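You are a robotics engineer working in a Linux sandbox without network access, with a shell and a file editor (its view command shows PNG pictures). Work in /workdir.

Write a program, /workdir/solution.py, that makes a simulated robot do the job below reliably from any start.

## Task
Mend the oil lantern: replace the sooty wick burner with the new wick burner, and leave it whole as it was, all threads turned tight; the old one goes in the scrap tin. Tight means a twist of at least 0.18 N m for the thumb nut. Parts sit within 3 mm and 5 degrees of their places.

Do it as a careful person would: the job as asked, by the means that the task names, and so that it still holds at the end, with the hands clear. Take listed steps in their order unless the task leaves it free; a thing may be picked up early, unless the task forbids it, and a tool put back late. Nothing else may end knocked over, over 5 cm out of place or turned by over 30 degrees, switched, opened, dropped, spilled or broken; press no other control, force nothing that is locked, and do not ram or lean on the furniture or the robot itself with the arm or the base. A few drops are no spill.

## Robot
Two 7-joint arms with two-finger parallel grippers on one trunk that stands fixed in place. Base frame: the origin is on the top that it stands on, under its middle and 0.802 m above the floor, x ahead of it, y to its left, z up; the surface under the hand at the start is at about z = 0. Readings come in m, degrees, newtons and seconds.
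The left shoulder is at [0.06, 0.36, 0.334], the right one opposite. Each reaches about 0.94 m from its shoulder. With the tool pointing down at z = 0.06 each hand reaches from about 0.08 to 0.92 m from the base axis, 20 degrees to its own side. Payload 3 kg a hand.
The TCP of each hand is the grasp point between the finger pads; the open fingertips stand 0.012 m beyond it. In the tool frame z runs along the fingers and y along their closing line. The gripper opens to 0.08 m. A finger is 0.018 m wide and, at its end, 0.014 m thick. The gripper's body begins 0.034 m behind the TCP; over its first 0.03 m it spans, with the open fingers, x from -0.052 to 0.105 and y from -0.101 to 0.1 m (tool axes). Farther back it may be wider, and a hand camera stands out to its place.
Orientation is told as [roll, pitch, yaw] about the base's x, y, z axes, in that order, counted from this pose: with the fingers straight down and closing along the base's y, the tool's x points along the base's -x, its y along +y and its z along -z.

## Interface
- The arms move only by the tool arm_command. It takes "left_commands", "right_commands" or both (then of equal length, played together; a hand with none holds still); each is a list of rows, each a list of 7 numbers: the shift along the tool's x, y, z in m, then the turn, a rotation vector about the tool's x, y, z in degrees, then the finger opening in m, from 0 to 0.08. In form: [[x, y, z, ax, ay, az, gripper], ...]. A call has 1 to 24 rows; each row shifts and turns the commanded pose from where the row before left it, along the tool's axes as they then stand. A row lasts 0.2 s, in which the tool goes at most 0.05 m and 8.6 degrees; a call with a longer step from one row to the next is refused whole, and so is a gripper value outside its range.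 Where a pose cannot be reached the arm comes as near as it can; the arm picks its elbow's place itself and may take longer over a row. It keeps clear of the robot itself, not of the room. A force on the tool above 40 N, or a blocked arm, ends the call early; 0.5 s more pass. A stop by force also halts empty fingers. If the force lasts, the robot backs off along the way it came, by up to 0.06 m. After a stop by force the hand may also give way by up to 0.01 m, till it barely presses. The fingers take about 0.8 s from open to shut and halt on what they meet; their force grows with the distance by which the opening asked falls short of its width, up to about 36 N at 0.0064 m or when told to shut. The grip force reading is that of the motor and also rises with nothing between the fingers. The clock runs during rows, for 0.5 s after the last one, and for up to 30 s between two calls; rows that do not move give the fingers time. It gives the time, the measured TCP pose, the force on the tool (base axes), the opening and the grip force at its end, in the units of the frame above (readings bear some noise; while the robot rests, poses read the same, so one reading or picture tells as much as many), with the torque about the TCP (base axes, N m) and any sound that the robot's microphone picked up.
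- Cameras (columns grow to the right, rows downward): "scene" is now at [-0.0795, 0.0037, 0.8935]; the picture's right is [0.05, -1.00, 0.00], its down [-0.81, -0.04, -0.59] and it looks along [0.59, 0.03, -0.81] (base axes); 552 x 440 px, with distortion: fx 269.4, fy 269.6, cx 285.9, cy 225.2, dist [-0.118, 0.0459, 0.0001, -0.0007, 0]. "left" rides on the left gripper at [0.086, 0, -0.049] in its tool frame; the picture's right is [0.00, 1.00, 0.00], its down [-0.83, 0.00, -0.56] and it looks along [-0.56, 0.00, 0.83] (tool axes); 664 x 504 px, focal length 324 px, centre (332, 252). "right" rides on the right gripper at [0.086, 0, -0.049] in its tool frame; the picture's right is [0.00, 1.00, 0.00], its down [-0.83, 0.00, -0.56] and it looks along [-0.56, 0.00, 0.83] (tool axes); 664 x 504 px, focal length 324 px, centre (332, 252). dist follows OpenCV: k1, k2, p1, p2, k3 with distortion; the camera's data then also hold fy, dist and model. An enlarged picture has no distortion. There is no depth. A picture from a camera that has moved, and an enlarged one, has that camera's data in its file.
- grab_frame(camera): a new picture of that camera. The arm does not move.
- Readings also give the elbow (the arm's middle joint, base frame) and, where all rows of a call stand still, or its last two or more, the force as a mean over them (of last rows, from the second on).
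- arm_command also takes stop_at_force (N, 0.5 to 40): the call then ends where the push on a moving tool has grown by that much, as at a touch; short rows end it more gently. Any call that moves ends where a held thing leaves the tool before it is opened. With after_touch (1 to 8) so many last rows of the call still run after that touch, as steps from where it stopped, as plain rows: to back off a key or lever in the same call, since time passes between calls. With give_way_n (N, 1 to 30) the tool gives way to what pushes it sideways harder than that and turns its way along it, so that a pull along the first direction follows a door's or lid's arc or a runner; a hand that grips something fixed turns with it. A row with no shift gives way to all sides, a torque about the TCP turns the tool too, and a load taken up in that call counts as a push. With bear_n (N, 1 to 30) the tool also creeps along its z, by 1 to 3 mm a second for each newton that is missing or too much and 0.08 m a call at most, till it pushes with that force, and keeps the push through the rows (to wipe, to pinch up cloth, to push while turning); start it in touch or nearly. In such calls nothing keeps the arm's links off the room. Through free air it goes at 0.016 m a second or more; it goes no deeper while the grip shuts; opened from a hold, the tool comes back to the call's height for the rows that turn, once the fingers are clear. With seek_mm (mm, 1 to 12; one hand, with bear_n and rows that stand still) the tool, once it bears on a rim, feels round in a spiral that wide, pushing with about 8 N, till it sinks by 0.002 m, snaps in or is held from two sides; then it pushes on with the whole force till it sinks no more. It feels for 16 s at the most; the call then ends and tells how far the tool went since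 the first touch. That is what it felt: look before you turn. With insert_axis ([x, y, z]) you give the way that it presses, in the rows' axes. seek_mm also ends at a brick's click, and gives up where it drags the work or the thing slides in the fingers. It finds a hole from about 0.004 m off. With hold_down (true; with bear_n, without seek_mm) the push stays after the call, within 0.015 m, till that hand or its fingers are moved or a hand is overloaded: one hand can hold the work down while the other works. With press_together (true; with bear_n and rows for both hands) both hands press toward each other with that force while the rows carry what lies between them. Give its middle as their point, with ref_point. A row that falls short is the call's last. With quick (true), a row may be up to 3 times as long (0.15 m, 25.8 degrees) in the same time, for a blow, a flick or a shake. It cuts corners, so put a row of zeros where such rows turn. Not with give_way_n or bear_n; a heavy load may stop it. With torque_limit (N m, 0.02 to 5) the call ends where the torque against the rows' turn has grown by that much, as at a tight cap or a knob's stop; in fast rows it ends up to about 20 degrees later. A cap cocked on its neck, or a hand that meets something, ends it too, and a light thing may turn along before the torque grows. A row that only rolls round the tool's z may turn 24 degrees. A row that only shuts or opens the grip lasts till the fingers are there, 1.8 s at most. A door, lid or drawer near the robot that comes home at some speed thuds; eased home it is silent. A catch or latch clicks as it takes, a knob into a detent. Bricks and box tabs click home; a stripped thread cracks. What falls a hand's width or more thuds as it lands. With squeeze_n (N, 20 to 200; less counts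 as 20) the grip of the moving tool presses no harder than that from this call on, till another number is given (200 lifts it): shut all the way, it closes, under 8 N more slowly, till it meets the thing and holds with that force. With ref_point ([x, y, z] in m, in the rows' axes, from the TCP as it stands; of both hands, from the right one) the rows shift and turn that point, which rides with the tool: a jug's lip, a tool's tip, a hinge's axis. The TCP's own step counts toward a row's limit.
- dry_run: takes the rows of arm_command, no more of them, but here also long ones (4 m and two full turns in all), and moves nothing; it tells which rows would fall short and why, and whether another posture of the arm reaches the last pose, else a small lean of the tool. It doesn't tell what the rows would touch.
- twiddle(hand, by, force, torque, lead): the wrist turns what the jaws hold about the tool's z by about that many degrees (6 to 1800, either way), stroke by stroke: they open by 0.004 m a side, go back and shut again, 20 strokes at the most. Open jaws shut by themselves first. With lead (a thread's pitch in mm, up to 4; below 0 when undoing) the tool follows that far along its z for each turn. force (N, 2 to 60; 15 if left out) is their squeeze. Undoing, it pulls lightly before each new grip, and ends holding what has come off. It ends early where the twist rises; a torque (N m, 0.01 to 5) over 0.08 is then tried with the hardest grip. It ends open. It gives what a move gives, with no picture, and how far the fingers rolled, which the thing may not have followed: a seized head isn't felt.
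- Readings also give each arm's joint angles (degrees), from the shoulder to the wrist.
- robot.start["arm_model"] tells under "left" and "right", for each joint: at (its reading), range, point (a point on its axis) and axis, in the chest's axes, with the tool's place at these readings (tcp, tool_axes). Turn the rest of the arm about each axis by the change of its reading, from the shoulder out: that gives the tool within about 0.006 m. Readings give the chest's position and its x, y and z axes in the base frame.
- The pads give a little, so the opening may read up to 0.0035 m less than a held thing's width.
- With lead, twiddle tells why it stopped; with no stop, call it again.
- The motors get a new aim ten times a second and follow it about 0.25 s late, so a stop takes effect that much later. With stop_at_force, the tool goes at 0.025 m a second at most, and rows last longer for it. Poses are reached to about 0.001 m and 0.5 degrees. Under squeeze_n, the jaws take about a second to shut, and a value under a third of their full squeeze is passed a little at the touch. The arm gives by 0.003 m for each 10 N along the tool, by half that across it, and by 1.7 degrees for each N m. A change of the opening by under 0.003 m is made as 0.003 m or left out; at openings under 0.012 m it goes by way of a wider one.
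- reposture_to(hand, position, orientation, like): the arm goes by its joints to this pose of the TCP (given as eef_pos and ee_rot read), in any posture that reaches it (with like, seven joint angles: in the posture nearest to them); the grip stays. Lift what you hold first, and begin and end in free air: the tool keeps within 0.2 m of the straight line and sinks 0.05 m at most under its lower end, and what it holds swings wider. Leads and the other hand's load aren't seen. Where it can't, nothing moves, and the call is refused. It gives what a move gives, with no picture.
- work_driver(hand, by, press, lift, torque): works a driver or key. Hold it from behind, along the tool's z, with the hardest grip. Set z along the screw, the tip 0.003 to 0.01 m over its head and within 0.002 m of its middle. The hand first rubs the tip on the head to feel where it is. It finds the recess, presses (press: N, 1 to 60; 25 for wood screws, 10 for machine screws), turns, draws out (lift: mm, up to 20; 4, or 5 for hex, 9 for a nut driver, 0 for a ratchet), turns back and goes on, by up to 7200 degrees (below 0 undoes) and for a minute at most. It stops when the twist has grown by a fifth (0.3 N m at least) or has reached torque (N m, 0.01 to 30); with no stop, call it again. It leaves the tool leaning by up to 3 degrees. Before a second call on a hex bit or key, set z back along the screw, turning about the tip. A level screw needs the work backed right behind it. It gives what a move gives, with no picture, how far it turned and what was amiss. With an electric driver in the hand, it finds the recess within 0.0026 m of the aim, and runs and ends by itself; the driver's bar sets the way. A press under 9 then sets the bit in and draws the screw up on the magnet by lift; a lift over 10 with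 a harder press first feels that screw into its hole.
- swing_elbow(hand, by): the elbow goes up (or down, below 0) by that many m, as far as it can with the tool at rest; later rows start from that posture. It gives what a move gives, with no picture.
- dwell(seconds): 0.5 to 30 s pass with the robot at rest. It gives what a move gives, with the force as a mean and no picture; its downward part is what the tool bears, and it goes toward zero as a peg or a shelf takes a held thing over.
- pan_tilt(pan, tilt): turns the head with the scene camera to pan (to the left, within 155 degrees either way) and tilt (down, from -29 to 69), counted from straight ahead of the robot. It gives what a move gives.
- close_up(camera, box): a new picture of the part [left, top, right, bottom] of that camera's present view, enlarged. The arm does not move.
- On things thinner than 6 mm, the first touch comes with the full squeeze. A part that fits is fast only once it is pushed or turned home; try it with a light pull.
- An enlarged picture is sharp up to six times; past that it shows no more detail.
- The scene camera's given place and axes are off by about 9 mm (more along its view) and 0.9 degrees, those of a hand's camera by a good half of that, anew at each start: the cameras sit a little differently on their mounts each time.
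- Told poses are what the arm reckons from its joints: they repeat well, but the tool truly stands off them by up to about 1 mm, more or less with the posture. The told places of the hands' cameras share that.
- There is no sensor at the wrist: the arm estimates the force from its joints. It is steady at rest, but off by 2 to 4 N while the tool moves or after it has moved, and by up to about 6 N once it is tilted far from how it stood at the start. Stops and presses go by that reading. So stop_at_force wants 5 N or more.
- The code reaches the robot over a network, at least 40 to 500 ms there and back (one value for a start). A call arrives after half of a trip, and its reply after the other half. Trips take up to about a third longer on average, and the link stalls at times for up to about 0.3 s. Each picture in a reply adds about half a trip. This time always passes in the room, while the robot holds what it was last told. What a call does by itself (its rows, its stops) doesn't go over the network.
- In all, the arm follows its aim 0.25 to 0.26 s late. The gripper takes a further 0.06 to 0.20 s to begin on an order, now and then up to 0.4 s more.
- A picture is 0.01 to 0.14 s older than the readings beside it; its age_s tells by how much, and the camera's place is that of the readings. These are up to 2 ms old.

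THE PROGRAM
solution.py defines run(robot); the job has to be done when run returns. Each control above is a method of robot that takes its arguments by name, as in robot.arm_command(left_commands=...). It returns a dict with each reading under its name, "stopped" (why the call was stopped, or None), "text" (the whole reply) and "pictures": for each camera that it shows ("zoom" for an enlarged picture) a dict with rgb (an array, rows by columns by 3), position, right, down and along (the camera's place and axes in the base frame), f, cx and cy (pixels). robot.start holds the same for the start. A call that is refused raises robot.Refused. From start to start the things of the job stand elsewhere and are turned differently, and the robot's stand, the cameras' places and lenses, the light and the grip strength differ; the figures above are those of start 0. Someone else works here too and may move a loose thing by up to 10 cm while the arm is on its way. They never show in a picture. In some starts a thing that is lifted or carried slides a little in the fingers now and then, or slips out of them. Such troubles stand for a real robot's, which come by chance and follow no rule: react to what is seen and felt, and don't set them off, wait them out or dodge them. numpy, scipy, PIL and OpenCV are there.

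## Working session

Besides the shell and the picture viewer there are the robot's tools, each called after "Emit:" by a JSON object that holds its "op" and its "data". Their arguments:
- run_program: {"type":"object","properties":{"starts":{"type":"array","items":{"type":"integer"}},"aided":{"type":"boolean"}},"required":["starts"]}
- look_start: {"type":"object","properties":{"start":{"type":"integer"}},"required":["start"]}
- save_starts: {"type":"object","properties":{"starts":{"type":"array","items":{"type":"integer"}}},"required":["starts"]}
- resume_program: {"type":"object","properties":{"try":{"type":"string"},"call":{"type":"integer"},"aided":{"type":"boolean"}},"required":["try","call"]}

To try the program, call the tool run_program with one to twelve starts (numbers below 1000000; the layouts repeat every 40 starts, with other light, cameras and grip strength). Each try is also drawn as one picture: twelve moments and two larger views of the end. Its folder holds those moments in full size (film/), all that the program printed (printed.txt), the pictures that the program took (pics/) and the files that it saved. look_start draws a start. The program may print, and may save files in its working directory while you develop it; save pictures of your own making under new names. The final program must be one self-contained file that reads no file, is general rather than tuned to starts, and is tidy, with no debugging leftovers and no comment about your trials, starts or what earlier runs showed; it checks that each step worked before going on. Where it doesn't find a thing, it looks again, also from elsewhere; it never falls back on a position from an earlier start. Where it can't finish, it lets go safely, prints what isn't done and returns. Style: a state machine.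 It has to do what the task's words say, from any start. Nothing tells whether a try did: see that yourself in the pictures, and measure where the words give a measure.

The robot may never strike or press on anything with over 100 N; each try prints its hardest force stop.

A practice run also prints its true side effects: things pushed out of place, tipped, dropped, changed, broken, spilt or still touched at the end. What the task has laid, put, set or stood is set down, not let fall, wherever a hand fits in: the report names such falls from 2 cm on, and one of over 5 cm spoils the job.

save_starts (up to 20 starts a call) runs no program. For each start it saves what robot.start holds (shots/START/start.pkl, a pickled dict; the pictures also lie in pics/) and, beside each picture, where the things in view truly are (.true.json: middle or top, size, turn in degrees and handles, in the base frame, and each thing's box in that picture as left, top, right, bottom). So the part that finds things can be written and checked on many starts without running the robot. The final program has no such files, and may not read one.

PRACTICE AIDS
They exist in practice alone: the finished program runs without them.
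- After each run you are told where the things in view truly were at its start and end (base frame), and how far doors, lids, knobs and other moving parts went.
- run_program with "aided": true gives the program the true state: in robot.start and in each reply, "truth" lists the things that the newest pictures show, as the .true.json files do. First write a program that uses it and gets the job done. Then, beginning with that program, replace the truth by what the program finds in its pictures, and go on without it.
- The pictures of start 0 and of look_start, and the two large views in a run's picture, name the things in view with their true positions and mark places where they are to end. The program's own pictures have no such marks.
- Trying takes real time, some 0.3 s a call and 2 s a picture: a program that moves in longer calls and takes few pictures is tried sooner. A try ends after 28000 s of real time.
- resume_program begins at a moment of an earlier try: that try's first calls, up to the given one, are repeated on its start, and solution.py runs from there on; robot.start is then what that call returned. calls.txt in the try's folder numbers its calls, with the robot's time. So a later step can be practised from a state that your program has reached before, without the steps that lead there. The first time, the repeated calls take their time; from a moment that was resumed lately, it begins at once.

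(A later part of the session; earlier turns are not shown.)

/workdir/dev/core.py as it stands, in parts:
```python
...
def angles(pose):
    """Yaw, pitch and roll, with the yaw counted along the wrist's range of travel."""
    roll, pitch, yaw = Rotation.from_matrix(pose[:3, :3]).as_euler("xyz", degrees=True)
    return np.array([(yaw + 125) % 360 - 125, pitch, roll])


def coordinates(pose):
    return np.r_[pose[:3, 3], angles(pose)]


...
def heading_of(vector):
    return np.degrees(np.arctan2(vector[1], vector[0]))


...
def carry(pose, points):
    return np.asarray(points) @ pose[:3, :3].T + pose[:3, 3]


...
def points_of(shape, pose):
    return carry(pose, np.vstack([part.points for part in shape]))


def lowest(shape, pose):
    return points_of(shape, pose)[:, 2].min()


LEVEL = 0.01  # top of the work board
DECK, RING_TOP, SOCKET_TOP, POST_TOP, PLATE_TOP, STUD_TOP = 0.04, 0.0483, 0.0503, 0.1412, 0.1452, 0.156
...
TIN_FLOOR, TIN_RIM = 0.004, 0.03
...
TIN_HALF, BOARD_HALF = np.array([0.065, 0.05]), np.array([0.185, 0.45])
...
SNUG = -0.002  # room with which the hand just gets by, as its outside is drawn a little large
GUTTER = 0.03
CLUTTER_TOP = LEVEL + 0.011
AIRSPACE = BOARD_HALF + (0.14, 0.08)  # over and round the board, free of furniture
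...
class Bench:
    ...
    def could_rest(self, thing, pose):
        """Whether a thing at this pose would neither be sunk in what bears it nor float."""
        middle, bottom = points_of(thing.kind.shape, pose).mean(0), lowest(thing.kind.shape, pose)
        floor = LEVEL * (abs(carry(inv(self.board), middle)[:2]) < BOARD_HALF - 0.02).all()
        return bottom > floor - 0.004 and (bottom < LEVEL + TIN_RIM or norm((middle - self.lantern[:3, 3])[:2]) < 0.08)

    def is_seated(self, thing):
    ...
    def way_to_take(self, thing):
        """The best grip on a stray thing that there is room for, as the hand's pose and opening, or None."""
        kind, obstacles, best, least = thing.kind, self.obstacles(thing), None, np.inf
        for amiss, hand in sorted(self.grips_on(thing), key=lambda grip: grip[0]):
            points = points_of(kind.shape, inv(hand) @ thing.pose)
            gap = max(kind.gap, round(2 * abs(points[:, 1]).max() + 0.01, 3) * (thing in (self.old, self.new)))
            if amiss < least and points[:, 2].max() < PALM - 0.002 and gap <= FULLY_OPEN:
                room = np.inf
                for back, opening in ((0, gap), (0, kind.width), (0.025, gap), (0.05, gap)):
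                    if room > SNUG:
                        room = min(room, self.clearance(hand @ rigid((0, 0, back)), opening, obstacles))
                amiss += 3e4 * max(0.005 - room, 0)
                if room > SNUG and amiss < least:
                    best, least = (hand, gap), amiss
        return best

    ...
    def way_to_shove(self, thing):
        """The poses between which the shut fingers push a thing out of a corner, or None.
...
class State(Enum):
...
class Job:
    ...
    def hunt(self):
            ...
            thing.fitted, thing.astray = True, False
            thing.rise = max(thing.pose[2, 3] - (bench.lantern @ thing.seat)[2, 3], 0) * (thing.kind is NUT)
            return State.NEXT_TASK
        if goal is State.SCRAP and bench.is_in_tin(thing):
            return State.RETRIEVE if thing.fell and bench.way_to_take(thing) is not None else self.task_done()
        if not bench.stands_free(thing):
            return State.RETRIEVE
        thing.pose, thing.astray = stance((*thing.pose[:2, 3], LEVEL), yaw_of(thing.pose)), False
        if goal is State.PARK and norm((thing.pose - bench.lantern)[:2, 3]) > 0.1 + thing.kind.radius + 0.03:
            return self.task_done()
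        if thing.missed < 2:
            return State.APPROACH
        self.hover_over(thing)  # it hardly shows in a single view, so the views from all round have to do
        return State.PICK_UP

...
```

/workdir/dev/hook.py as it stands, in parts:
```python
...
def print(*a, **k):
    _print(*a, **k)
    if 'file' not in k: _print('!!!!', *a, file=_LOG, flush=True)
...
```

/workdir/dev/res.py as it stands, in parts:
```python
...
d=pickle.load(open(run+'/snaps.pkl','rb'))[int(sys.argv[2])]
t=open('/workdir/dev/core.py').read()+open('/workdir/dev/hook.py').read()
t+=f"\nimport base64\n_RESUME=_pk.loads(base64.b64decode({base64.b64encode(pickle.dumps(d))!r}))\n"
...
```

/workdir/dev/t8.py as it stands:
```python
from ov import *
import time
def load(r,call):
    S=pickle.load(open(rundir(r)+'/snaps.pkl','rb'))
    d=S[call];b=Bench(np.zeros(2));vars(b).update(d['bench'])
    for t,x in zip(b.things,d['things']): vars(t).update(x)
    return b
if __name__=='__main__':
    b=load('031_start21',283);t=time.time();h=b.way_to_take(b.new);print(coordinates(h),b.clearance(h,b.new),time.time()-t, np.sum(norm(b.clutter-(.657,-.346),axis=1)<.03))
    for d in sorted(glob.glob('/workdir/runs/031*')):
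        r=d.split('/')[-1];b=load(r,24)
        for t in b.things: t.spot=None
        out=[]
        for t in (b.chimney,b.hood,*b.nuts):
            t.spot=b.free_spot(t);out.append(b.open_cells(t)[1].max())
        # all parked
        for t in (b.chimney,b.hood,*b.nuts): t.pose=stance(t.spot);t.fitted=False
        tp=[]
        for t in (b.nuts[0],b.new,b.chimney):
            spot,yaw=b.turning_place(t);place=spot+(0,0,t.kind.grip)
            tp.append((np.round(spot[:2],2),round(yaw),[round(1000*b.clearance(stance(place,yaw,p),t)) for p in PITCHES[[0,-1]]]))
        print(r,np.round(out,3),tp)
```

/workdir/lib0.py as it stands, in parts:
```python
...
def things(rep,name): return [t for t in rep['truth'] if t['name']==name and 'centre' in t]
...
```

```bash
cd /workdir; sed -n 318,345p runs/064_start95/calls.txt | cut -c1-260; cat dev/hook.py
```

```text
318 680.2 s grab_frame
319 684.8 s arm_command
320 684.9 s grab_frame
321 689.5 s arm_command
322 689.6 s grab_frame
323 695.2 s arm_command
324 699.6 s arm_command
325 701.7 s arm_command
326 704.3 s arm_command
327 707.8 s arm_command
328 709.0 s arm_command
329 713.9 s arm_command
330 718.1 s arm_command
331 751.5 s arm_command
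332 753.4 s arm_command
333 756.1 s arm_command
334 758.6 s arm_command
335 760.8 s arm_command
336 761.9 s arm_command
337 764.7 s arm_command
338 771.8 s arm_command
339 773.7 s arm_command
340 776.4 s arm_command
341 780.2 s arm_command
342 781.7 s arm_command
343 784.3 s arm_command
344 786.2 s arm_command
345 787.8 s arm_command


# ======== dev hooks ========
import pickle as _pk, time as _tm, traceback as _tb
np.set_printoptions(precision=4, suppress=True, linewidth=220)
_LOG = open('log.txt', 'w')
_S = dict(n=0, truth=None, recs=[], t=0.0)
def _log(*a): print(*a, file=_LOG, flush=True)
_print = print
def print(*a, **k):
    _print(*a, **k)
    if 'file' not in k: _print('!!!!', *a, file=_LOG, flush=True)
def _fmt(p): return f"({p[0,3]*1000:.1f},{p[1,3]*1000:.1f},{p[2,3]*1000:.1f}) y{angles(p)[0]:.1f} p{angles(p)[1]:.1f} r{angles(p)[2]:.1f}"
_SH = {'lantern base': 'L', 'new wick burner': 'new', 'glass chimney': 'ch', 'lantern hood': 'hd', 'thumb nut': 'n', 'sooty wick burner': 'old', 'scrap tin': 'tin'}
class _Proxy:
    def __init__(s, r): s._r = r; s.start = r.start; s.Refused = r.Refused; s.last = {}
    def __getattr__(s, name):
        f = getattr(s._r, name)
        def call(**k):
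            rep = f(**k); _S['n'] += 1
            if name in ('grab_frame', 'close_up'):
                for p in rep['pictures'].values(): p['n'] = _S['n']
                if 'truth' in rep:
                    _log(f"#{_S['n']} T", ' '.join(f"{_SH[t['name']]}({t['centre'][0]*1000:.0f},{t['centre'][1]*1000:.0f},{t['foot_top_z'][0]*1000:.0f} y{t['yaw']:.0f}{' t%d' % t['tilt'] if t['tilt'] else ''})" for t in rep['truth'] if t['name'] in _SH and 'centre' in t))
                else: _log(f"#{_S['n']} pic")
            else:
                _S['t'] = rep['time_s']
                if name != 'arm_command': _log(f"#{_S['n']} {name} {k} J{rep['right_joint angles']} {rep['right_eef_pos']} {rep['right_ee_rot']} {rep['stopped']}")
            return rep
        return call
_vi = View.__init__
def _view_init(s, picture, hand, mount, grey):
    _vi(s, picture, hand, mount, grey); s.n = picture.get('n', 0); s.grey = grey; s.off = np.array(picture['position']) - s.told[:3, 3]
View.__init__ = _view_init
_send = Hand.send
def _send2(s, **o):
    aim = s.aim.copy(); n = len(s.rows); r = _send(s, **o); rep = s.reply
    extra = ' | '.join(l for l in rep['text'].split('\n') if not l.startswith(('chest', 'head', 'left', 'right', 'time', 'stops so far')))
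    _log(f"#{_S['n']} {rep['time_s']:.0f}s {s.side[0]} {n}r {_fmt(aim)} e{np.round((s.pose-aim)[:3,3]*1000,1)} {np.round(angles(s.pose)-angles(aim),1)} F{s.reading('ft_force')} Tz{s.reading('wrist_torque')[2]} w{s.reading('width')*1000:.1f}/{s.gap*1000:.0f} J{','.join('%.0f' % j for j in s.reading('joint angles'))} {' '.join(f'{k[:4]}{v}' for k, v in o.items())} {extra.replace('(right hand)', '')[:110]}")
    return r
Hand.send = _send2
_depth = [0]
def _wrapfit(f, name):
    def g(views, shape, *a, **k):
        _depth[0] += 1; t0 = _tm.process_time()
        try: r = f(views, shape, *a, **k)
        finally: _depth[0] -= 1
        if not _depth[0]:
            who = _tb.extract_stack()[-2].name; extra = f' tilt{tilt_of(r.pose):.0f} head{heading_of(r.pose[:3,2]):.0f} mid{np.round(points_of(shape, r.pose).mean(0)*1000)}' if who == 'see_fallen' else ''
            _log(f"    [{len(_S['recs'])}] {who}.{name} {[v.n for v in views]} {_fmt(r.pose)} q{r.quality:.2f} {_tm.process_time()-t0:.1f}s{extra}")
            _S['recs'].append(dict(who=who, name=name, views=[dict(n=v.n, camera=v.camera, told=v.told, hand=v.hand, off=v.off, grey=v.grey, screens=[h.corners for h in v.screens]) for v in views], shape=[tuple(p) for p in shape], args=a, kw={x: y for x, y in k.items() if x != 'credible'}, pose=r.pose, q=r.quality))
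        return r
    return g
fit = _wrapfit(fit, 'fit'); locate = _wrapfit(locate, 'locate'); search = _wrapfit(search, 'search')
_RESUME = None; _SNAPS = {}
def _snap(s, name):
    import copy
    pick = lambda o: {k: v for k, v in vars(o).items() if isinstance(v, (np.ndarray, float, int)) or k in ('offsets', 'doubtful')}
    th = s.bench.things
    _SNAPS[_S['n']] = copy.deepcopy(dict(state=name, job=pick(s), bench=pick(s.bench), things=[{k: v for k, v in vars(t).items() if k != 'kind'} for t in th],
        tasks=[(th.index(t), g.name) for t, g in s.tasks], held=th.index(s.held) if s.held else None, aim=s.hand.aim, gap=s.hand.gap))
def _restore(s):
    global _RESUME
    d, _RESUME = _RESUME, None
    th = s.bench.things
    vars(s).update(d['job']); vars(s.bench).update(d['bench'])
    for t, v in zip(th, d['things']): vars(t).update(v)
    s.tasks = [Task(th[i], State[g]) for i, g in d['tasks']]
    s.held = None if d['held'] is None else th[d['held']]
    s.hand.aim, s.hand.gap = d['aim'], d['gap']
    return _first(s, State[d['state'].upper()])
def _first(s, state): return state
def _wrapstate(name):
    f = getattr(Job, name)
    def g(s):
        _log(f"== {name.upper()} {s.tasks[0].thing.name if s.tasks else ''} t={_S['t']:.0f} call {_S['n']}")
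        if name == 'survey' and _RESUME: return _restore(s)
        _snap(s, name)
        r = f(s)
        if name == 'calibrate': _log('mount', _fmt(s.mount))
        if name == 'take_stock': _log('spots', [t.spot for t in s.bench.things], 'clutter', len(s.bench.clutter))
        return r
    setattr(Job, name, g)
for _st in State:
    if _st is not State.DONE: _wrapstate(_st.name.lower())
_sh = Job.see_held
def _sh2(s, *a, **k):
    r = _sh(s, *a, **k); _log('      grasp', _fmt(s.grasp)); return r
Job.see_held = _sh2
def run(robot):
    try: Job(_Proxy(robot)).run()
    except Exception:
        _log(_tb.format_exc()); raise
    finally: _pk.dump(_S['recs'], open('recs.pkl', 'wb')); _pk.dump(_SNAPS, open('snaps.pkl', 'wb'))
```

```bash
cd /workdir; awk '/call 322/{p=1} p' runs/064_start95/log.txt | cut -c1-250 | head -75
```

```text
== RETRIEVE sooty burner t=690 call 322
#323 695s r 2r (731.4,26.6,203.0) y167.9 p2.7 r-2.4 e[-0.2  0.1  0.1] [-0.1 -0.1  0. ] F[-0.2  0.4  0.2] Tz0.08 w47.6/48 J2,58,48,64,-42,70,-121  
#324 700s r 19r (673.4,39.8,203.0) y56.9 p-0.0 r-0.0 e[-0.3  0.1  0.5] [ 0.1  0.1 -0.1] F[ 0.4 -0.6  0.3] Tz0.04 w47.6/48 J9,46,34,77,-26,65,-11  
#325 702s r 7r (673.4,39.8,107.0) y56.9 p-0.0 r-0.0 e[-0.4  0.4 -0.1] [ 0.2  0.1 -0.1] F[0.8 0.9 0.8] Tz0.25 w47.6/48 J11,53,30,78,-29,56,-9  
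#326 704s r 10r (673.4,39.9,76.9) y56.9 p-0.0 r-0.0 e[ 0.3 -0.6 -0.5] [ 0.1  0.1 -0.1] F[-0.1  1.1  0.2] Tz0.12 w47.6/48 J12,56,29,78,-30,54,-9 stop8 
#327 708s r 14r (673.3,39.8,27.0) y56.9 p-0.0 r-0.0 e[-0.2 -0.1 -0.3] [ 0.1 -0.2  0.2] F[-0.4 -0.1  0.7] Tz0.25 w47.6/48 J12,61,29,76,-32,51,-8 stop8 
#328 709s r 2r (673.2,39.7,26.8) y57.0 p-0.1 r0.1 e[-0.1 -0.  -0. ] [ 0.  -0.1  0.1] F[-0.2 -0.2  0.7] Tz0.24 w30.7/0 J12,61,29,76,-32,51,-8 sque200 
#329 714s r 21r (673.2,39.6,76.8) y57.0 p-0.1 r0.1 e[0.4 0.2 0.4] [ 0.1 -0.1  0.1] F[ 0.4  0.9 -1.4] Tz-0.09 w30.4/0 J11,56,30,78,-31,54,-9 stop10 
#330 718s r 18r (673.4,39.8,214.2) y57.0 p-0.2 r0.1 e[-0.  -0.1 -0.4] [ 0.1 -0.   0.1] F[ 0.1  1.  -1.3] Tz-0.12 w30.4/0 J9,45,34,77,-25,66,-12  
== NEXT_TASK sooty burner t=718 call 330
#331 752s r 14r (553.1,-116.8,214.2) y-10.8 p7.4 r0.0 e[-0.7  0.2  0.5] [-0.  0. -0.] F[0.  0.3 0.5] Tz-0.1 w30.4/0 J-4,13,30,121,-3,54,38  
#332 753s r 6r (553.1,-116.9,191.8) y-10.8 p7.4 r0.0 e[-0.2  0.1  0.2] [-0.   0.1 -0. ] F[0.  0.1 0. ] Tz0.24 w30.4/0 J-3,16,29,122,-4,51,39  
#333 756s r 9r (553.0,-116.9,151.9) y-10.8 p7.4 r0.0 e[0.2 0.3 0.3] [-0.  0. -0.] F[ 0.3  0.2 -0.1] Tz0.12 w30.4/0 J-2,20,28,122,-7,46,41 stop8 
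#334 759s r 17r (545.5,-115.5,92.3) y-10.8 p7.4 r0.0 e[ 4.6 -1.  34.5] [-0.4  0.   0.5] F[ 1.2 -0.6  0.1] Tz0.03 w30.4/0 J-1,23,27,123,-8,42,42 stop8 stopped in row 9 : the force on the tool changed by as much as was asked; the commanded pose now lie
#335 761s r 7r (553.1,-116.7,152.0) y-10.8 p7.4 r0.0 e[ 4.2 -0.4  0.2] [-0.  -0.1 -0. ] F[ 0.9  1.  -1.4] Tz-0.04 w30.4/0 J-2,20,27,122,-7,46,40 stop20 
#336 762s r 2r (553.1,-116.7,152.0) y-10.8 p7.4 r0.0 e[-0.  -0.5 -0.3] [ 0.  0. -0.] F[ 0.5  1.1 -0.3] Tz-0.01 w30.4/0 J-2,20,27,122,-7,46,40 stop20 
!!!! SCRAP: the hand was stopped on its way
== NEXT_TASK sooty burner t=762 call 336
#337 765s r 11r (553.1,-117.2,214.2) y-10.8 p7.4 r0.0 e[-0.2  0.2  0.4] [ 0.  -0.1 -0. ] F[-0.3  0.1 -0.7] Tz-0.04 w30.4/0 J-3,13,29,121,-2,54,38  
#338 772s r 10r (621.9,-84.2,214.3) y13.3 p38.9 r0.0 e[ 0.1 -0.1 -0.5] [-0.2 -0.   0.2] F[ 0.6  0.7 -0.5] Tz0.09 w30.4/0 J8,52,27,59,-9,110,20  
#339 774s r 6r (622.0,-84.2,174.4) y13.3 p39.0 r-0.0 e[-0.3 -0.5  0.3] [-0.2 -0.1  0.2] F[ 0.5 -0.4  0.4] Tz0.17 w30.4/0 J8,54,26,62,-10,105,19  
#340 776s r 9r (621.9,-84.2,134.5) y13.3 p38.9 r-0.0 e[-0.3  0.3  0.1] [-0.2  0.1 -0.2] F[ 1.2  0.6 -1.3] Tz0.18 w30.4/0 J9,57,25,63,-11,102,19 stop8 
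#341 780s r 16r (585.2,-92.9,87.8) y13.3 p39.0 r-0.0 e[ 0.6 -0.6  0.4] [-0.2  0.  -0.2] F[ 0.8  0.7 -0.4] Tz0.24 w30.4/0 J5,54,27,78,-12,91,20 stop8 
#342 782s r 2r (585.5,-93.2,88.0) y13.2 p39.0 r-0.1 e[ 0.2 -0.2  0.1] [-0.1  0.  -0.1] F[0.8 0.7 0. ] Tz0.23 w57.4/58 J5,54,27,78,-12,91,20  
#343 784s r 10r (621.9,-84.2,134.5) y13.3 p38.9 r-0.0 e[-0.2  0.2 -0.7] [-0.2  0.1 -0.2] F[ 0.5 -0.4 -0.1] Tz-0.14 w57.4/58 J8,58,26,62,-11,102,19  
#344 786s r 6r (621.8,-84.1,200.0) y13.2 p39.0 r-0.1 e[ 0.2 -0.   0.3] [-0.1 -0.1 -0.1] F[ 0.4  0.6 -0.4] Tz-0.09 w57.4/58 J8,53,27,60,-10,108,19  
#345 788s r 2r (621.9,-84.1,200.1) y13.1 p38.9 r-0.2 e[-0.  -0.   0.1] [ 0.1  0.1 -0. ] F[ 0.4  0.7 -0.3] Tz-0.1 w0.0/0 J8,53,27,60,-10,108,19  
TESTDROP (585.2,-92.9,87.8) y13.3 p38.9 r0.0
== NEXT_TASK sooty burner t=788 call 345
#346 789s r 2r (621.9,-84.1,200.1) y13.1 p38.9 r-0.2 e[-0.  -0.   0.1] [ 0.1  0.1 -0. ] F[ 0.4  0.8 -0.4] Tz-0.09 w48.1/48 J8,53,27,60,-10,108,19  
#347 790s r 2r (621.9,-84.1,203.0) y13.1 p38.9 r-0.2 e[-0.1 -0.4  0.1] [ 0.1 -0.  -0. ] F[ 0.   0.4 -0.7] Tz-0.04 w48.1/48 J8,53,27,60,-10,109,19  
== HUNT sooty burner t=790 call 347
#348 794s r 15r (535.2,-46.6,203.0) y-57.6 p0.0 r0.0 e[0.3 0.2 0.3] [0.2 0.3 0.3] F[ 1.2 -0.2 -0.5] Tz0.05 w48.1/48 J14,14,20,122,-6,45,95  
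#349 T L(560,-100,10 y102) new(766,-219,10 y-172) ch(563,-294,10 y32) hd(605,-444,10 y81) n(746,-538,10 y143) n(752,-123,10 y94) old(691,84,3 y-88 t90) tin(651,167,10 y90)
#350 799s r 19r (530.6,-144.8,203.0) y52.4 p0.0 r0.0 e[ 0.1 -0.3  0.1] [-0.1  0.3 -0. ] F[0.  2.  0.8] Tz0.09 w48.1/48 J-2,6,27,132,-4,42,-25  
#351 T L(560,-100,10 y102) new(766,-219,10 y-172) ch(563,-294,10 y32) hd(605,-444,10 y81) n(746,-538,10 y143) n(752,-123,10 y94) old(691,84,3 y-88 t90) tin(651,167,10 y90)
#352 803s r 19r (624.5,-115.4,203.0) y162.4 p0.0 r-0.0 e[-0.5  0.3 -0.1] [-0.1  0.1  0.1] F[ 0.2 -0.3  0.1] Tz-0.02 w48.1/48 J-13,25,39,111,-20,51,-125  
#353 T L(560,-100,10 y102) new(766,-219,10 y-172) ch(563,-294,10 y32) hd(605,-444,10 y81) n(746,-538,10 y143) n(752,-123,10 y94) old(691,84,3 y-88 t90) tin(651,167,10 y90)
    [98] see_fallen.fit [349, 351, 353] (560.2,-100.1,50.0) y102.2 p0.0 r0.0 q0.00 0.0s tilt0 head0 mid[ 560. -100.   73.]
    [99] see_fallen.locate [349, 351, 353] (584.6,-52.1,183.2) y61.5 p-2.3 r120.1 q0.16 4.8s tilt120 head-27 mid[602. -61. 172.]
#354 812s r 15r (547.1,-132.6,311.5) y81.2 p0.0 r0.0 e[-0.1  0.3  0.3] [ 0.2 -0.  -0.1] F[ 1.4  0.3 -0.5] Tz-0.01 w48.1/48 J-11,-1,36,122,0,58,-57  
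#355 816s r 15r (470.0,-150.0,420.0) y0.0 p0.0 r0.0 e[ 0.7 -0.5  0.3] [-0.1 -0.1 -0.2] F[-0.1  1.   0.6] Tz-0.07 w48.1/48 J-18,-24,38,124,15,75,15  
#356 T L(560,-100,10 y102) new(766,-219,10 y-172) ch(563,-294,10 y32) hd(605,-444,10 y81) n(746,-538,10 y143) n(752,-123,10 y94) old(691,84,3 y-88 t90)
#357 818s r 9r (470.0,30.0,420.0) y0.0 p0.0 r0.0 e[0.3 0.3 0.8] [-0.1 -0.   0.1] F[ 0.   0.4 -0.2] Tz0.07 w48.1/48 J-14,1,58,105,-1,75,44  
#358 T L(560,-100,10 y102) new(766,-219,10 y-172) ch(563,-294,10 y32) hd(605,-444,10 y81) n(746,-538,10 y143) n(752,-123,10 y94) old(691,84,3 y-88 t90)
#359 822s r 14r (470.0,-330.0,420.0) y0.0 p0.0 r0.0 e[ 0.6 -0.6 -0.4] [-0.2 -0.   0.2] F[0.7 0.6 1.2] Tz-0.04 w48.1/48 J-24,-29,23,132,12,75,-6  
#360 T L(560,-100,10 y102) new(766,-219,10 y-172) ch(563,-294,10 y32) hd(605,-444,10 y81) n(746,-538,10 y143) n(752,-123,10 y94) old(691,84,3 y-88 t90)
    [100] see_fallen.fit [349, 351, 353, 356, 358, 360] (560.2,-100.1,50.0) y102.2 p0.0 r0.0 q0.00 0.1s tilt0 head0 mid[ 560. -100.   73.]
    [101] see_fallen.locate [349, 351, 353, 356, 358, 360] (667.6,83.4,27.0) y92.6 p-0.5 r92.6 q0.61 12.3s tilt93 head3 mid[690.  84.  26.]
#361 839s r 18r (651.5,130.3,203.0) y-49.8 p-0.0 r2.1 e[-2.2  0.2 -1.3] [ 0.4  0.  -0.4] F[0.7 1.5 0.3] Tz0.05 w48.1/48 J19,52,33,66,-28,68,101  
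#362 840s r 2r (651.5,130.2,203.0) y-49.8 p-0.0 r2.1 e[-0.3  0.3  0.3] [-0.1  0.1  0.4] F[-0.6  1.1  0.3] Tz-0.03 w48.1/48 J19,52,33,66,-28,67,102  
#363 T L(560,-100,10 y102) new(766,-219,10 y-172) ch(563,-294,10 y32) hd(605,-444,10 y81) n(746,-538,10 y143) n(752,-123,10 y94) old(691,84,3 y-88 t90) tin(651,167,10 y90)
#364 845s r 19r (660.4,32.3,203.0) y60.2 p0.0 r-0.0 e[-0.4 -0.3  0.3] [-0.4 -0.   0.2] F[0.  1.4 0.7] Tz0.05 w48.1/48 J-4,50,52,81,-41,68,-6  
#365 T L(560,-100,10 y102) new(766,-219,10 y-172) ch(563,-294,10 y32) hd(605,-444,10 y81) n(746,-538,10 y143) n(752,-123,10 y94) old(691,84,3 y-88 t90) tin(651,167,10 y90)
#366 849s r 19r (749.4,74.1,203.0) y169.4 p10.1 r-9.3 e[ 0.5  0.7 -0.2] [-0.1  0.3  0.1] F[ 1.  -1.   0.3] Tz0.06 w48.1/48 J2,66,59,61,-59,64,-117  
#367 T L(560,-100,10 y102) new(766,-219,10 y-172) ch(563,-294,10 y32) hd(605,-444,10 y81) n(746,-538,10 y143) n(752,-123,10 y94) old(691,84,3 y-88 t90) tin(651,167,10 y90)
    [102] see_fallen.fit [363, 365, 367] (560.2,-100.1,50.0) y102.2 p0.0 r0.0 q0.00 0.0s tilt0 head0 mid[ 560. -100.   73.]
    [103] see_fallen.locate [363, 365, 367] (668.4,83.9,25.6) y91.2 p0.4 r89.1 q0.64 3.3s tilt89 head1 mid[691.  84.  26.]
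== RETRIEVE sooty burner t=849 call 367
#368 872s r 2r (749.6,74.5,202.9) y169.3 p10.3 r-9.2 e[ 0.2  0.2 -0.2] [-0.1  0.1  0. ] F[ 1.1 -0.9  0.2] Tz0.05 w74.2/74 J2,66,59,61,-59,64,-117  
#369 873s r 6r (686.0,34.3,202.9) y169.3 p-0.0 r0.0 e[ 0.2 -0.7  0.3] [-0.  -0.1 -0. ] F[0.7 0.6 0.8] Tz-0.03 w74.2/74 J-6,61,63,72,-53,76,-114  
#370 877s r 16r (670.3,57.1,203.1) y85.2 p-0.0 r-0.0 e[0.2 0.5 0.1] [ 0.3 -0.2  0.1] F[0.3 0.5 0.2] Tz0.07 w74.2/74 J0,56,53,73,-44,72,-31  
#371 881s r 16r (654.6,80.2,203.0) y1.2 p0.0 r0.0 e[ 0.2  0.1 -0.2] [ 0. -0. -0.] F[0.7 0.9 0.9] Tz0.0 w74.2/74 J9,50,40,74,-32,68,51  
#372 883s r 5r (681.6,100.2,203.0) y1.2 p0.0 r0.0 e[-0.5 -0.2 -0.1] [ 0. -0. -0.] F[0.1 1.1 0.4] Tz-0.05 w74.2/74 J16,57,38,59,-33,74,48  
#373 885s r 7r (681.6,100.2,114.9) y1.2 p0.0 r0.0 e[-0.1  0.1 -0. ] [ 0. -0. -0.] F[ 0.4  0.3 -0.2] Tz-0.01 w74.2/74 J15,64,37,61,-36,66,49  
#374 888s r 11r (681.6,100.2,84.9) y1.2 p0.0 r0.0 e[-0.4  0.2  0.1] [ 0. -0. -0.] F[ 1.  -0.1  1.2] Tz0.25 w74.2/74 J16,66,36,60,-36,64,49 stop8 
#375 891s r 15r (681.6,100.2,35.0) y1.2 p0.0 r0.0 e[ 0.2 -0.7  0. ] [ 0. -0. -0.] F[ 1.5  1.2 -0.1] Tz0.14 w74.2/74 J18,71,34,57,-37,61,49 stop8 
#376 897s r 2r (681.7,99.8,35.0) y1.2 p0.0 r0.0 e[ 0.3  0.2 -0.1] [ 0.  -0.  -0.1] F[1.  0.5 0.4] Tz0.22 w33.1/0 J18,71,34,57,-37,61,49 sque200 
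#377 902s r 21r (681.7,99.8,85.0) y1.2 p0.0 r0.0 e[ 0.1 -0.  -1. ] [ 0.  -0.1 -0.1] F[ 0.6 -0.1 -2. ] Tz0.0 w33.1/0 J16,66,36,60,-38,64,50 stop10 
#378 906s r 17r (681.7,99.8,214.0) y1.2 p-0.0 r-0.0 e[ 0.3 -0.4 -0.5] [ 0.  -0.1 -0.2] F[ 0.7  0.1 -2.2] Tz0.05 w33.1/0 J16,56,38,58,-33,75,48  
== NEXT_TASK sooty burner t=906 call 378
#379 922s r 14r (620.9,-78.1,214.0) y16.3 p36.7 r-0.0 e[-0.9  0.6  0. ] [-0.6 -0.1 -0.2] F[ 1.   0.  -0.8] Tz0.08 w33.1/0 J1,55,43,62,-21,109,23  
#380 924s r 6r (620.9,-78.1,185.4) y16.3 p36.7 r0.0 e[-0.3  0.7  0.5] [0.1 0.1 0.1] F[ 1.5  1.3 -0.8] Tz0.22 w33.1/0 J-0,58,44,63,-23,107,24  
#381 927s r 9r (620.8,-78.1,145.4) y16.3 p36.7 r-0.0 e[ 0.5 -0.4  0.3] [0.2 0.6 0.5] F[2.8 1.6 2.5] Tz0.08 w33.1/0 J0,61,42,63,-24,103,23 stop8 
#382 931s r 17r (586.5,-88.1,97.2) y16.3 p36.7 r0.0 e[ 0.1  0.2 -0.4] [-0.3  0.2 -0.2] F[ 4.   2.6 -0.3] Tz0.1 w33.1/0 J-4,58,42,79,-24,92,25 stop8 
```

View /workdir/runs/064_start95/film.png

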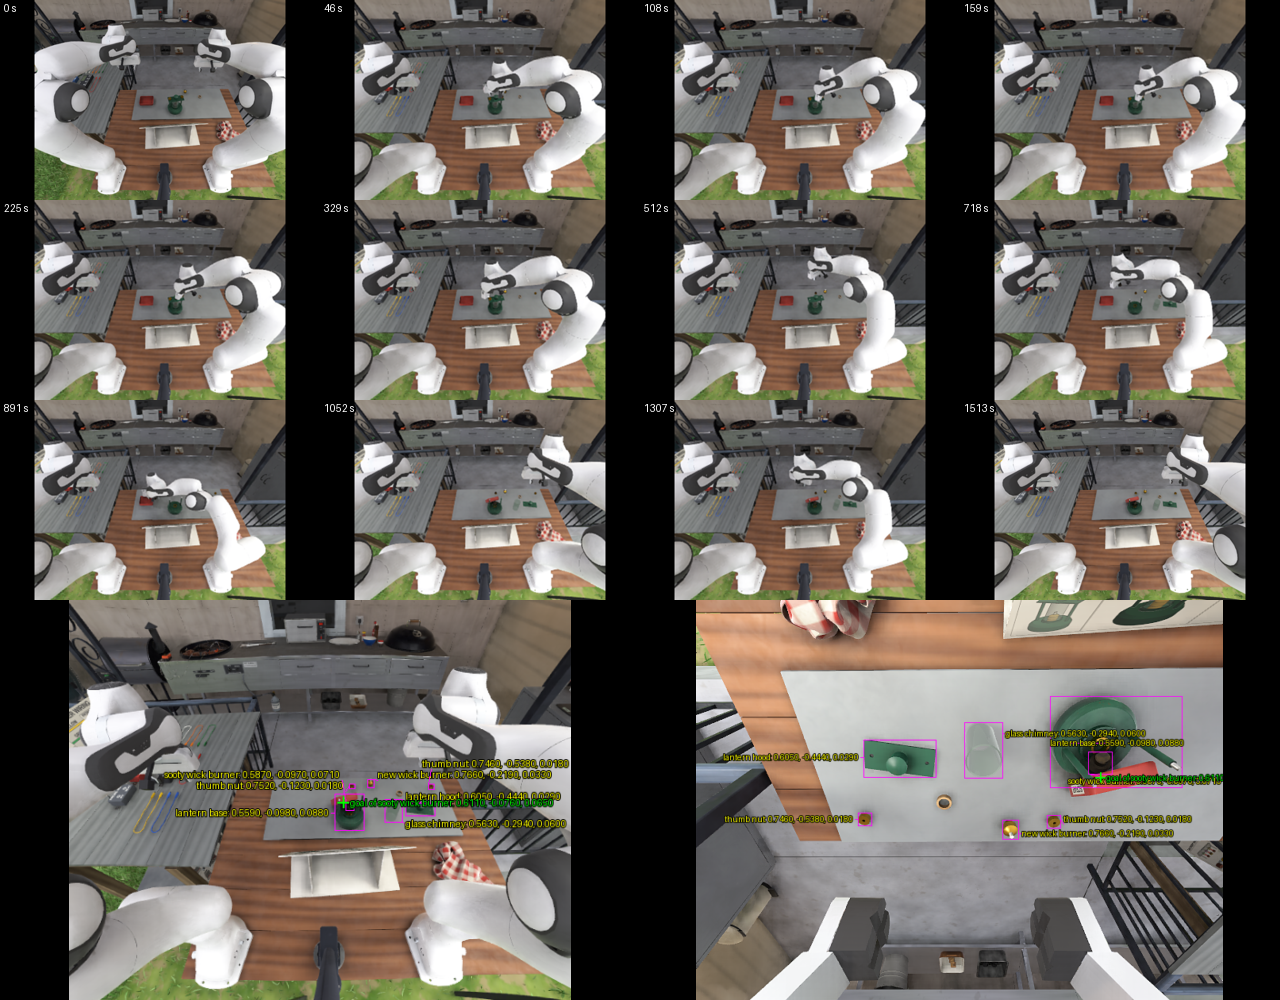

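```bash
cd /workdir; cp dev/core.py dev/core_064.py; python3 - <<'EOF'
p='dev/core.py'; s=open(p).read()
def rep(a,b):
    global s
    assert s.count(a)==1,(a,s.count(a)); s=s.replace(a,b)
rep('''        middle, bottom = points_of(thing.kind.shape, pose).mean(0), lowest(thing.kind.shape, pose)
        floor = LEVEL * (abs(carry(inv(self.board), middle)[:2]) < BOARD_HALF - 0.02).all()
        return bottom > floor - 0.004 and (bottom < LEVEL + TIN_RIM or norm((middle - self.lantern[:3, 3])[:2]) < 0.08)
''','''        points = points_of(thing.kind.shape, pose)
        aside = points[:, :2] - self.lantern[:2, 3]
        on_board = (abs(carry(inv(self.board), points.mean(0))[:2]) < BOARD_HALF - 0.02).all()
        floors = LEVEL * on_board + DECK * (norm(aside, axis=1) < 0.05)
        borne = points[:, 2].min() < LEVEL + TIN_RIM or norm(aside.mean(0)) < 0.08
        return borne and (points[:, 2] > floors - 0.004).all()
''')
rep('''        """The best grip on a stray thing that there is room for, as the hand's pose and opening, or None."""
''','''        """The best grip on a stray thing that there is room for, as the hand's pose and opening, or None.

        There must be room on the way in, and nothing else between the fingers.
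        """
''')
rep("for back, opening in ((0, gap), (0, kind.width), (0.025, gap), (0.05, gap)):","for back, opening in ((0, gap), (0, kind.width), (0, 0.0), (0.025, gap), (0.05, gap)):")
rep('''        if goal is State.PARK and norm((thing.pose - bench.lantern)[:2, 3]) > 0.1 + thing.kind.radius + 0.03:
''','''        if goal is State.PARK and norm((thing.pose - bench.lantern)[:2, 3]) > ELBOW_ROOM + kind.radius:
''')
rep('''GUTTER = 0.03
''','''GUTTER = 0.03  # strip of bare table between the board and whatever stands nearer the robot
ELBOW_ROOM = 0.13  # that the hand needs round the lantern's axis
''')
open(p,'w').write(s)
EOF
sed -n 805,825p dev/core.py; cat dev/t34.py; cat dev/t36.py; cat dev/cases.py
```

```text
        pushes, ways = np.arange(0.008, 0.05, 0.008), []
        for turn in np.arange(0, 360, 20):
            way = np.r_[unit(heading_of(axis) + turn), 0]
            goals = middle + np.outer(pushes + 0.015, way)
            space = np.min([(cdist(goals[:, :2], in_the_way[:, :2]) - in_the_way[:, 3]).min(1),
                            np.minimum.accumulate(cdist(goals, posts).min(1)) * 2 - 0.04,
                            (BOARD_HALF - abs(carry(inv(self.board), goals)[:, :2])).min(1)], 0)
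            worths = np.minimum(space, 0.08) + pushes - 0.05 * abs(np.cross(axis, way)[2])
            for yaw, pitch in product(self.within_wrist(middle, heading_of(way) + np.arange(0, 180, 30)), LEANS):
                tips = carry(stance(middle, yaw, pitch), FINGERTIPS)
                touch = stance(middle + ((points @ way).min() - (tips @ way).max()) * way, yaw, pitch)
                start = rigid(-0.015 * way) @ touch
                room = self.clearance(touch, 0.0, obstacles)
                room = min(room, self.clearance(start, 0.0, with_thing)) if room > SNUG else room
                for push, worth in zip(pushes, worths):
                    end = rigid(push * way) @ touch
                    room = min(room, self.clearance(end, 0.0, obstacles)) if room > SNUG else room
                    if room > SNUG:
                        ways.append((worth + 3 * min(room, 0.004) - 1e-4 * abs(pitch), (start, end)))
        return max(ways, key=lambda way: way[0], default=(0, None))[1]

from cases import *
C=collections.Counter()
for b,th,top,name in cases(sys.argv[1],int(sys.argv[2]),int(sys.argv[3]),float(sys.argv[4])):
    if len(sys.argv)>5:
        for o in (*b.nuts,b.hood,b.chimney):
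            if o is not th and o.fitted: o.fitted=False; o.pose=stance(o.spot,0); o.rise=0
    t=time.time(); w=b.way_to_take(th); res='take' if w else 'shove'; extra='%.1fs'%(time.time()-t)
    if w:
        g=inv(w[0])@th.pose; ask=abs(g[1,2]); off=carry(g,(0,0,th.kind.grip))
        if ask>.6 or abs(off[1])>.006: res='rake'; print(res,name,extra,'askew %.2f'%ask,'off',(off*1000).round(),'gap',w[1],angles(inv(b.lantern)@w[0]).round(),flush=True)
    else:
        w=b.way_to_shove(th)
        if w is None: res='none'
        else: s,e=w; extra+=f" way {heading_of((inv(b.lantern)@e-inv(b.lantern)@s)[:3,3]):.0f} push {norm((e-s)[:3,3])-.012:.3f} hand {angles(inv(b.lantern)@e).round()}"
        print(res,name,extra,'%.1fs'%(time.time()-t),flush=True)
    C[res,'on' if top else 'by']+=1
print(sorted(C.items()))
from cases import *
def show(b,th,name):
    rear = points_of(th.kind.shape, inv(b.board) @ th.pose)[:, 0].min(); b.gutter = np.clip(0.005 - rear - BOARD_HALF[0], GUTTER, 3 * GUTTER)
    t=time.time(); w=b.way_to_take(th)
    if w:
        g=inv(w[0])@th.pose; txt='take askew %.2f'%abs(g[1,2])+f" off {(carry(g,(0,0,th.kind.grip))*1000).round()} gap {w[1]} {angles(w[0]).round()}"
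    else:
        w=b.way_to_shove(th); txt='none'
        if w: s,e=w; txt=f"shove way {heading_of((e-s)[:3,3]):.0f} push {norm((e-s)[:3,3])-.015:.3f} hand {angles(e).round()}"
    print(name,'rear %.3f'%(-rear-BOARD_HALF[0]),'head %.0f'%heading_of(th.pose[:3,2]),txt,'%.0fs'%(time.time()-t),flush=True)
if sys.argv[1]=='real':
  for run,call in (('059_start107',341),('059_start107',399),('059_start107',441),('059_start113',336),('059_start118',297),('059_start110',395),('059_start110',457),('059_start110',570),('059_start104',372),('059_start104',434)):
    b=load(run,call); show(b,b.old,f'{run} {call}')
else:
  rng=np.random.default_rng(0)
  for b,th,top,name in cases(sys.argv[1],5,25,0):
    r=th.kind.radius+rng.uniform(0,.03); y=carry(inv(b.board),b.lantern[:3,3])[1]+rng.uniform(-.25,.15)
    th.pose=resting(th.kind,carry(b.board,(-BOARD_HALF[0]-r,y,-LEVEL)),90 if th.kind is not NUT else rng.choice([90,180]),rng.uniform(0,360))
    show(b,th,name[:10]+' lantern %.2f'%norm((th.pose-b.lantern)[:2,3]))
# synthetic resting poses on or by the lantern
import glob,pickle,collections,sys,time
from core import *
from t8 import load
np.set_printoptions(precision=3,suppress=True,linewidth=200)
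def floor(r): return np.where(r<0.0151,0.0503,np.where(r<0.0283,RING_TOP,np.where(r<0.058,DECK,np.where(r<BASE_RADIUS,0.034,0))))
runs=sorted(glob.glob('/workdir/runs/054*')+glob.glob('/workdir/runs/05[01]*'))
def cases(which,seed,N,on=.6):
    rng=np.random.default_rng(seed)
    for k in range(N):
        f=runs[rng.integers(len(runs))]; S=pickle.load(open(f+'/snaps.pkl','rb'))
        want={'old':('take_off',4),'new':('fit',5),'nut':('unscrew',0),'nut2':('fit',1)}[which]
        calls=[c for c,d in S.items() if d['state']==want[0] and d['tasks'][0][0]==want[1]]
        if not calls: continue
        b=load(f.split('/')[-1],calls[0]); th=b.things[want[1]]; th.fitted=False; th.astray=True; th.rise=0
        top=rng.uniform()<on
        while True:
            r,a=(0.055*np.sqrt(rng.uniform()) if top else rng.uniform(.08,.12)),rng.uniform(0,360)
            tilt=rng.choice([75,81,90,100,110]) if th.kind is not NUT else rng.choice([25,90,180,180])
            p=resting(th.kind,(*r*unit(a),0),tilt,rng.uniform(0,360)); P=points_of(th.kind.shape,p); R=norm(P[:,:2],axis=1)
            if r>.06 and R.min()<BASE_RADIUS: continue
            p=raised(p,(floor(R)-P[:,2]).max())
            if min(norm(P[:,:2]-(x,0),axis=1).min() for x in (-POST_X,POST_X))<0.005: continue
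            if cv2.pointPolygonTest(cv2.convexHull(P[:,:2].astype(np.float32)),(POST_X*np.sign(p[0,3]),0),False)>0: continue
            if b.chimney.fitted and (R.min()<0.0285 or r<0.03): continue
            break
        th.pose=b.lantern@p
        yield b,th,top,f"{f[-9:]} at {(P.mean(0)[:2]*1000).round()} tilt {tilt} head {heading_of(p[:3,2]):.0f} yaw-bearing {yaw_of(b.lantern)-b.bearing(b.lantern[:3,3]):.0f} dist {norm(th.pose[:2,3]-b.shoulder):.2f}"
def terms(self, pose, gap, obstacles):
        points, parts = hand_outside(gap)
        n=len(points)
        points = np.vstack([carry(pose, points), self.forearm_points(pose)])
        posts = carry(inv(pose) @ self.lantern, POSTS)
        aside = norm(points[:, None, :2] - obstacles[:, :2], axis=2) - obstacles[:, 3]
        above = points[:, None, 2] - obstacles[:, 2]
        local = carry(inv(self.board), points)
        inside = (AIRSPACE - abs(np.c_[local[:, 0].clip(0), local[:, 1]])).min()
        marks, (yaw, pitch, _) = lattice((-0.1, 0), (-0.05, 0.05), (0, WRIST)), angles(pose)
        M=np.maximum(aside, 10 * above)
        return dict(obst=M[:n].min(),fore=M[n:].min(),air=0.005 + max(inside, 0.05 * inside),posts=min((posts @ planes[:, :3].T + planes[:, 3]).max(1).min() - 0.005 for planes in parts),
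                   board=np.maximum((abs(local[:, :2]) - BOARD_HALF).max(1), 10 * local[:, 2]).min(),slope=(local[:, 0] + BOARD_HALF[0] + 0.03 + 0.4 * local[:, 2]).min(),
                   reach=self.spare_reach(pose),wrist=0.003 * (yaw - self.bearing(pose[:3, 3]) + 107 + min(pitch, 0)))
```

```bash
cd /workdir/dev; cat > t40.py <<'EOF'
from cases import *
def show(b,th,name):
    t=time.time(); w=b.way_to_take(th)
    if w:
        g=inv(w[0])@th.pose; txt='take askew %.2f'%abs(g[1,2])+f" off {(carry(g,(0,0,th.kind.grip))*1000).round()} gap {w[1]} {coordinates(w[0]).round(3)}"
    else:
        w=b.way_to_shove(th); txt='none'
        if w: s,e=w; txt=f"shove way {heading_of((e-s)[:3,3]):.0f} push {norm((e-s)[:3,3])-.015:.3f} hand {angles(e).round()}"
    print(name,txt,'%.0fs'%(time.time()-t),flush=True)
b=load('064_start95',367); show(b,b.old,'95/367')
# every retrieve that was made in runs 058-064
for f in sorted(glob.glob('/workdir/runs/06[34]*')+glob.glob('/workdir/runs/059*')):
    try: S=pickle.load(open(f+'/snaps.pkl','rb'))
    except Exception: continue
    for c,d in S.items():
        if d['state']=='retrieve':
            b=load(f.split('/')[-1],c); th=b.things[d['tasks'][0][0]]
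            show(b,th,f"{f[-12:]} {c} {th.name} rest {b.could_rest(th,th.pose)} mid {(points_of(th.kind.shape,inv(b.lantern)@th.pose).mean(0)*1000).round()}")
EOF
timeout 560 python3 t40.py
```

```text
95/367 take askew 0.13 off [  5. -17.  -9.] gap 0.075 [0.685 0.1   0.035 8.668 0.    0.   ] 21s
059_start104 284 sooty burner rest True mid [ 6. -2. 68.] take askew 0.07 off [3. 1. 0.] gap 0.048 [ 0.736 -0.222  0.078 22.374  0.     0.   ] 28s
059_start104 305 sooty burner rest True mid [  3. -26.  64.] take askew 0.00 off [-4.  8. -2.] gap 0.058 [  0.755  -0.245   0.075 -40.31   24.     -0.   ] 16s
059_start104 329 sooty burner rest True mid [ 2.  8. 67.] take askew 0.54 off [7. 5. 0.] gap 0.052 [ 0.733 -0.224  0.077 90.715  0.     0.   ] 13s
059_start104 350 sooty burner rest True mid [ 7.  1. 66.] take askew 0.47 off [ 8. -5. -0.] gap 0.05 [ 0.733 -0.225  0.077 94.29   0.     0.   ] 9s
059_start104 494 sooty burner rest True mid [-41.  13.  59.] take askew 0.24 off [  3.  18. -12.] gap 0.079 [  0.692  -0.251   0.077 -50.698 -33.      0.   ] 13s
059_start104 545 sooty burner rest True mid [-1. 43. 63.] take askew 0.16 off [-0.  0.  0.] gap 0.048 [ 0.707 -0.201  0.074 68.51   0.     0.   ] 1s
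059_start107 284 sooty burner rest True mid [-4.  6. 68.] take askew 0.36 off [-0.  7. -0.] gap 0.054 [ 0.537 -0.079  0.079 94.82   0.     0.   ] 22s
059_start107 306 sooty burner rest True mid [-4. 24. 64.] take askew 0.13 off [  0. -16.   0.] gap 0.074 [  0.523  -0.056   0.074 -35.199 -24.      0.   ] 16s
059_start110 351 sooty burner rest True mid [-21.  14.  64.] take askew 0.13 off [ -7.   1. -10.] gap 0.048 [ 0.692 -0.101  0.083 26.847 15.     0.   ] 11s
059_start110 373 sooty burner rest True mid [-4.  3. 64.] take askew 0.00 off [-5. -0. -1.] gap 0.048 [ 0.706 -0.094  0.074 17.376  0.     0.   ] 7s
059_start113 280 sooty burner rest True mid [-9. -6. 65.] take askew 0.01 off [-0. 16.  0.] gap 0.074 [  0.604  -0.047   0.074 132.153   0.      0.   ] 19s
059_start113 302 sooty burner rest True mid [ 7. -2. 68.] take askew 0.11 off [4. 1. 0.] gap 0.048 [ 0.581 -0.049  0.078 83.694  0.     0.   ] 23s
063_start117 127 first thumb nut rest True mid [-48.  13. 158.] take askew 0.71 off [ 1. -0. -4.] gap 0.036 [  0.634  -0.074   0.172 -36.402   7.      0.   ] 2s
063_start117 161 first thumb nut rest True mid [-267. -305.   12.] take askew 0.00 off [ 3.  0. -3.] gap 0.036 [ 0.632 -0.461  0.026 74.689 45.     0.   ] 1s
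/064_start83 280 sooty burner rest True mid [-20.  53.  56.] take askew 0.26 off [-0. -0. -1.] gap 0.048 [  0.614  -0.105   0.067 -24.011  -7.      0.   ] 1s
/064_start83 323 sooty burner rest True mid [-42. 267.   6.] take askew 1.00 off [-0.  0. -1.] gap 0.057 [  0.404  -0.064   0.017 180.506 -24.      0.   ] 7s
/064_start83 348 sooty burner rest True mid [-5. 23. 64.] take askew 0.00 off [ 4. -8. -1.] gap 0.058 [ 0.639 -0.102  0.075 72.847  0.     0.   ] 1s
/064_start83 414 new burner rest True mid [ 63. 168.  16.] take askew 0.00 off [ -7.   0. -11.] gap 0.048 [  0.536   0.002   0.035 -29.213  15.      0.   ] 2s
/064_start83 437 new burner rest True mid [-355. -182.   15.] take askew 0.00 off [-0.  0. -1.] gap 0.048 [  0.744  -0.493   0.026 -26.954 -33.      0.   ] 1s
/064_start86 300 sooty burner rest True mid [137. 293.   5.] take askew 0.99 off [ 1.  0. -1.] gap 0.059 [ 0.365  0.084  0.016 -2.12  33.     0.   ] 4s
/064_start86 325 sooty burner rest True mid [ -4. -24.  64.] take askew 0.13 off [-0. 16. -1.] gap 0.077 [ 0.682 -0.091  0.074 80.553  0.     0.   ] 1s
/064_start86 341 sooty burner rest True mid [-24. -38.  59.] take askew 0.12 off [ 2. -0. -8.] gap 0.048 [ 0.678 -0.111  0.077 74.017 15.     0.   ] 2s
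/064_start86 366 sooty burner rest True mid [ 6. 24. 64.] take askew 0.25 off [ 3. -1. -2.] gap 0.05 [  0.614  -0.073   0.074  -9.051 -33.     -0.   ] 3s
/064_start86 404 sooty burner rest True mid [-72. 202.  15.] take askew 0.00 off [ 0. -0. -2.] gap 0.048 [  0.435  -0.133   0.027 -13.566  15.      0.   ] 1s
/064_start86 466 new burner rest True mid [-86. 174.  15.] take askew 0.11 off [ 0. -0. -2.] gap 0.048 [ 0.46  -0.151  0.026  8.121 15.     0.   ] 2s
/064_start86 488 new burner rest True mid [-363.  -38.   14.] take askew 0.00 off [-0. -0. -1.] gap 0.048 [  0.641  -0.448   0.025 -20.791 -24.      0.   ] 1s
/064_start86 548 new burner rest False mid [-5.  4. 54.] take askew 0.00 off [-6.  0. -8.] gap 0.048 [ 0.642 -0.084  0.072 44.161  0.     0.   ] 11s
/064_start86 576 new burner rest True mid [-134.  266.    6.] take askew 0.87 off [-2. -4. -2.] gap 0.068 [ 0.366 -0.184  0.017 -3.989 33.     0.   ] 5s
/064_start86 598 new burner rest True mid [-364.   38.   15.] take askew 0.00 off [-5. -0.  2.] gap 0.048 [  0.57   -0.443   0.026 -24.594 -33.      0.   ] 1s
/064_start86 617 new burner rest True mid [-356.   67.   16.] take askew 0.00 off [-0.  0. -1.] gap 0.048 [  0.538  -0.431   0.027 -24.888 -24.     -0.   ] 1s
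/064_start93 325 sooty burner rest True mid [-86. 159.  16.] take askew 0.00 off [ 0. -0. -1.] gap 0.048 [ 0.468 -0.248  0.027 52.458  0.     0.   ] 1s
/064_start93 363 sooty burner rest True mid [  31. -202.   15.] take askew 0.00 off [-0.  0. -2.] gap 0.048 [ 0.737  0.021  0.026 34.683 -7.     0.   ] 1s
/064_start93 387 sooty burner rest True mid [-19.  14.  64.] take askew 0.26 off [  5. -15.  -1.] gap 0.077 [  0.568  -0.106   0.075 -22.535   0.      0.   ] 10s
/064_start93 414 sooty burner rest True mid [  1. -43.  64.] take askew 0.09 off [ 0. -0. -0.] gap 0.048 [ 0.608 -0.078  0.074 30.447  7.     0.   ] 1s
/064_start93 476 new burner rest True mid [  41. -172.   16.] take askew 0.00 off [-0. -0. -1.] gap 0.048 [ 0.706  0.017  0.027 33.742  0.     0.   ] 2s
/064_start93 499 new burner rest True mid [-431.  116.   15.] take askew 0.00 off [-1.  0. -1.] gap 0.048 [  0.661  -0.534   0.026 -59.454 -33.      0.   ] 1s
/064_start93 548 new burner rest True mid [ 13. -43.  58.] take askew 0.00 off [-1.  0. -1.] gap 0.048 [  0.604  -0.067   0.069 222.645 -33.      0.   ] 1s
/064_start95 128 first thumb nut rest True mid [ -55. -137.    8.] take askew 0.00 off [0. 0. 0.] gap 0.036 [  0.705  -0.13    0.027 -37.429  15.      0.   ] 1s
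/064_start95 322 sooty burner rest True mid [ 112. -140.   16.] take askew 0.00 off [ 0. -0. -1.] gap 0.048 [ 0.673  0.04   0.027 56.926  0.     0.   ] 1s
/064_start95 367 sooty burner rest True mid [ 153. -167.   16.] take askew 0.13 off [  5. -17.  -9.] gap 0.075 [0.685 0.1   0.035 8.668 0.    0.   ] 21s
```

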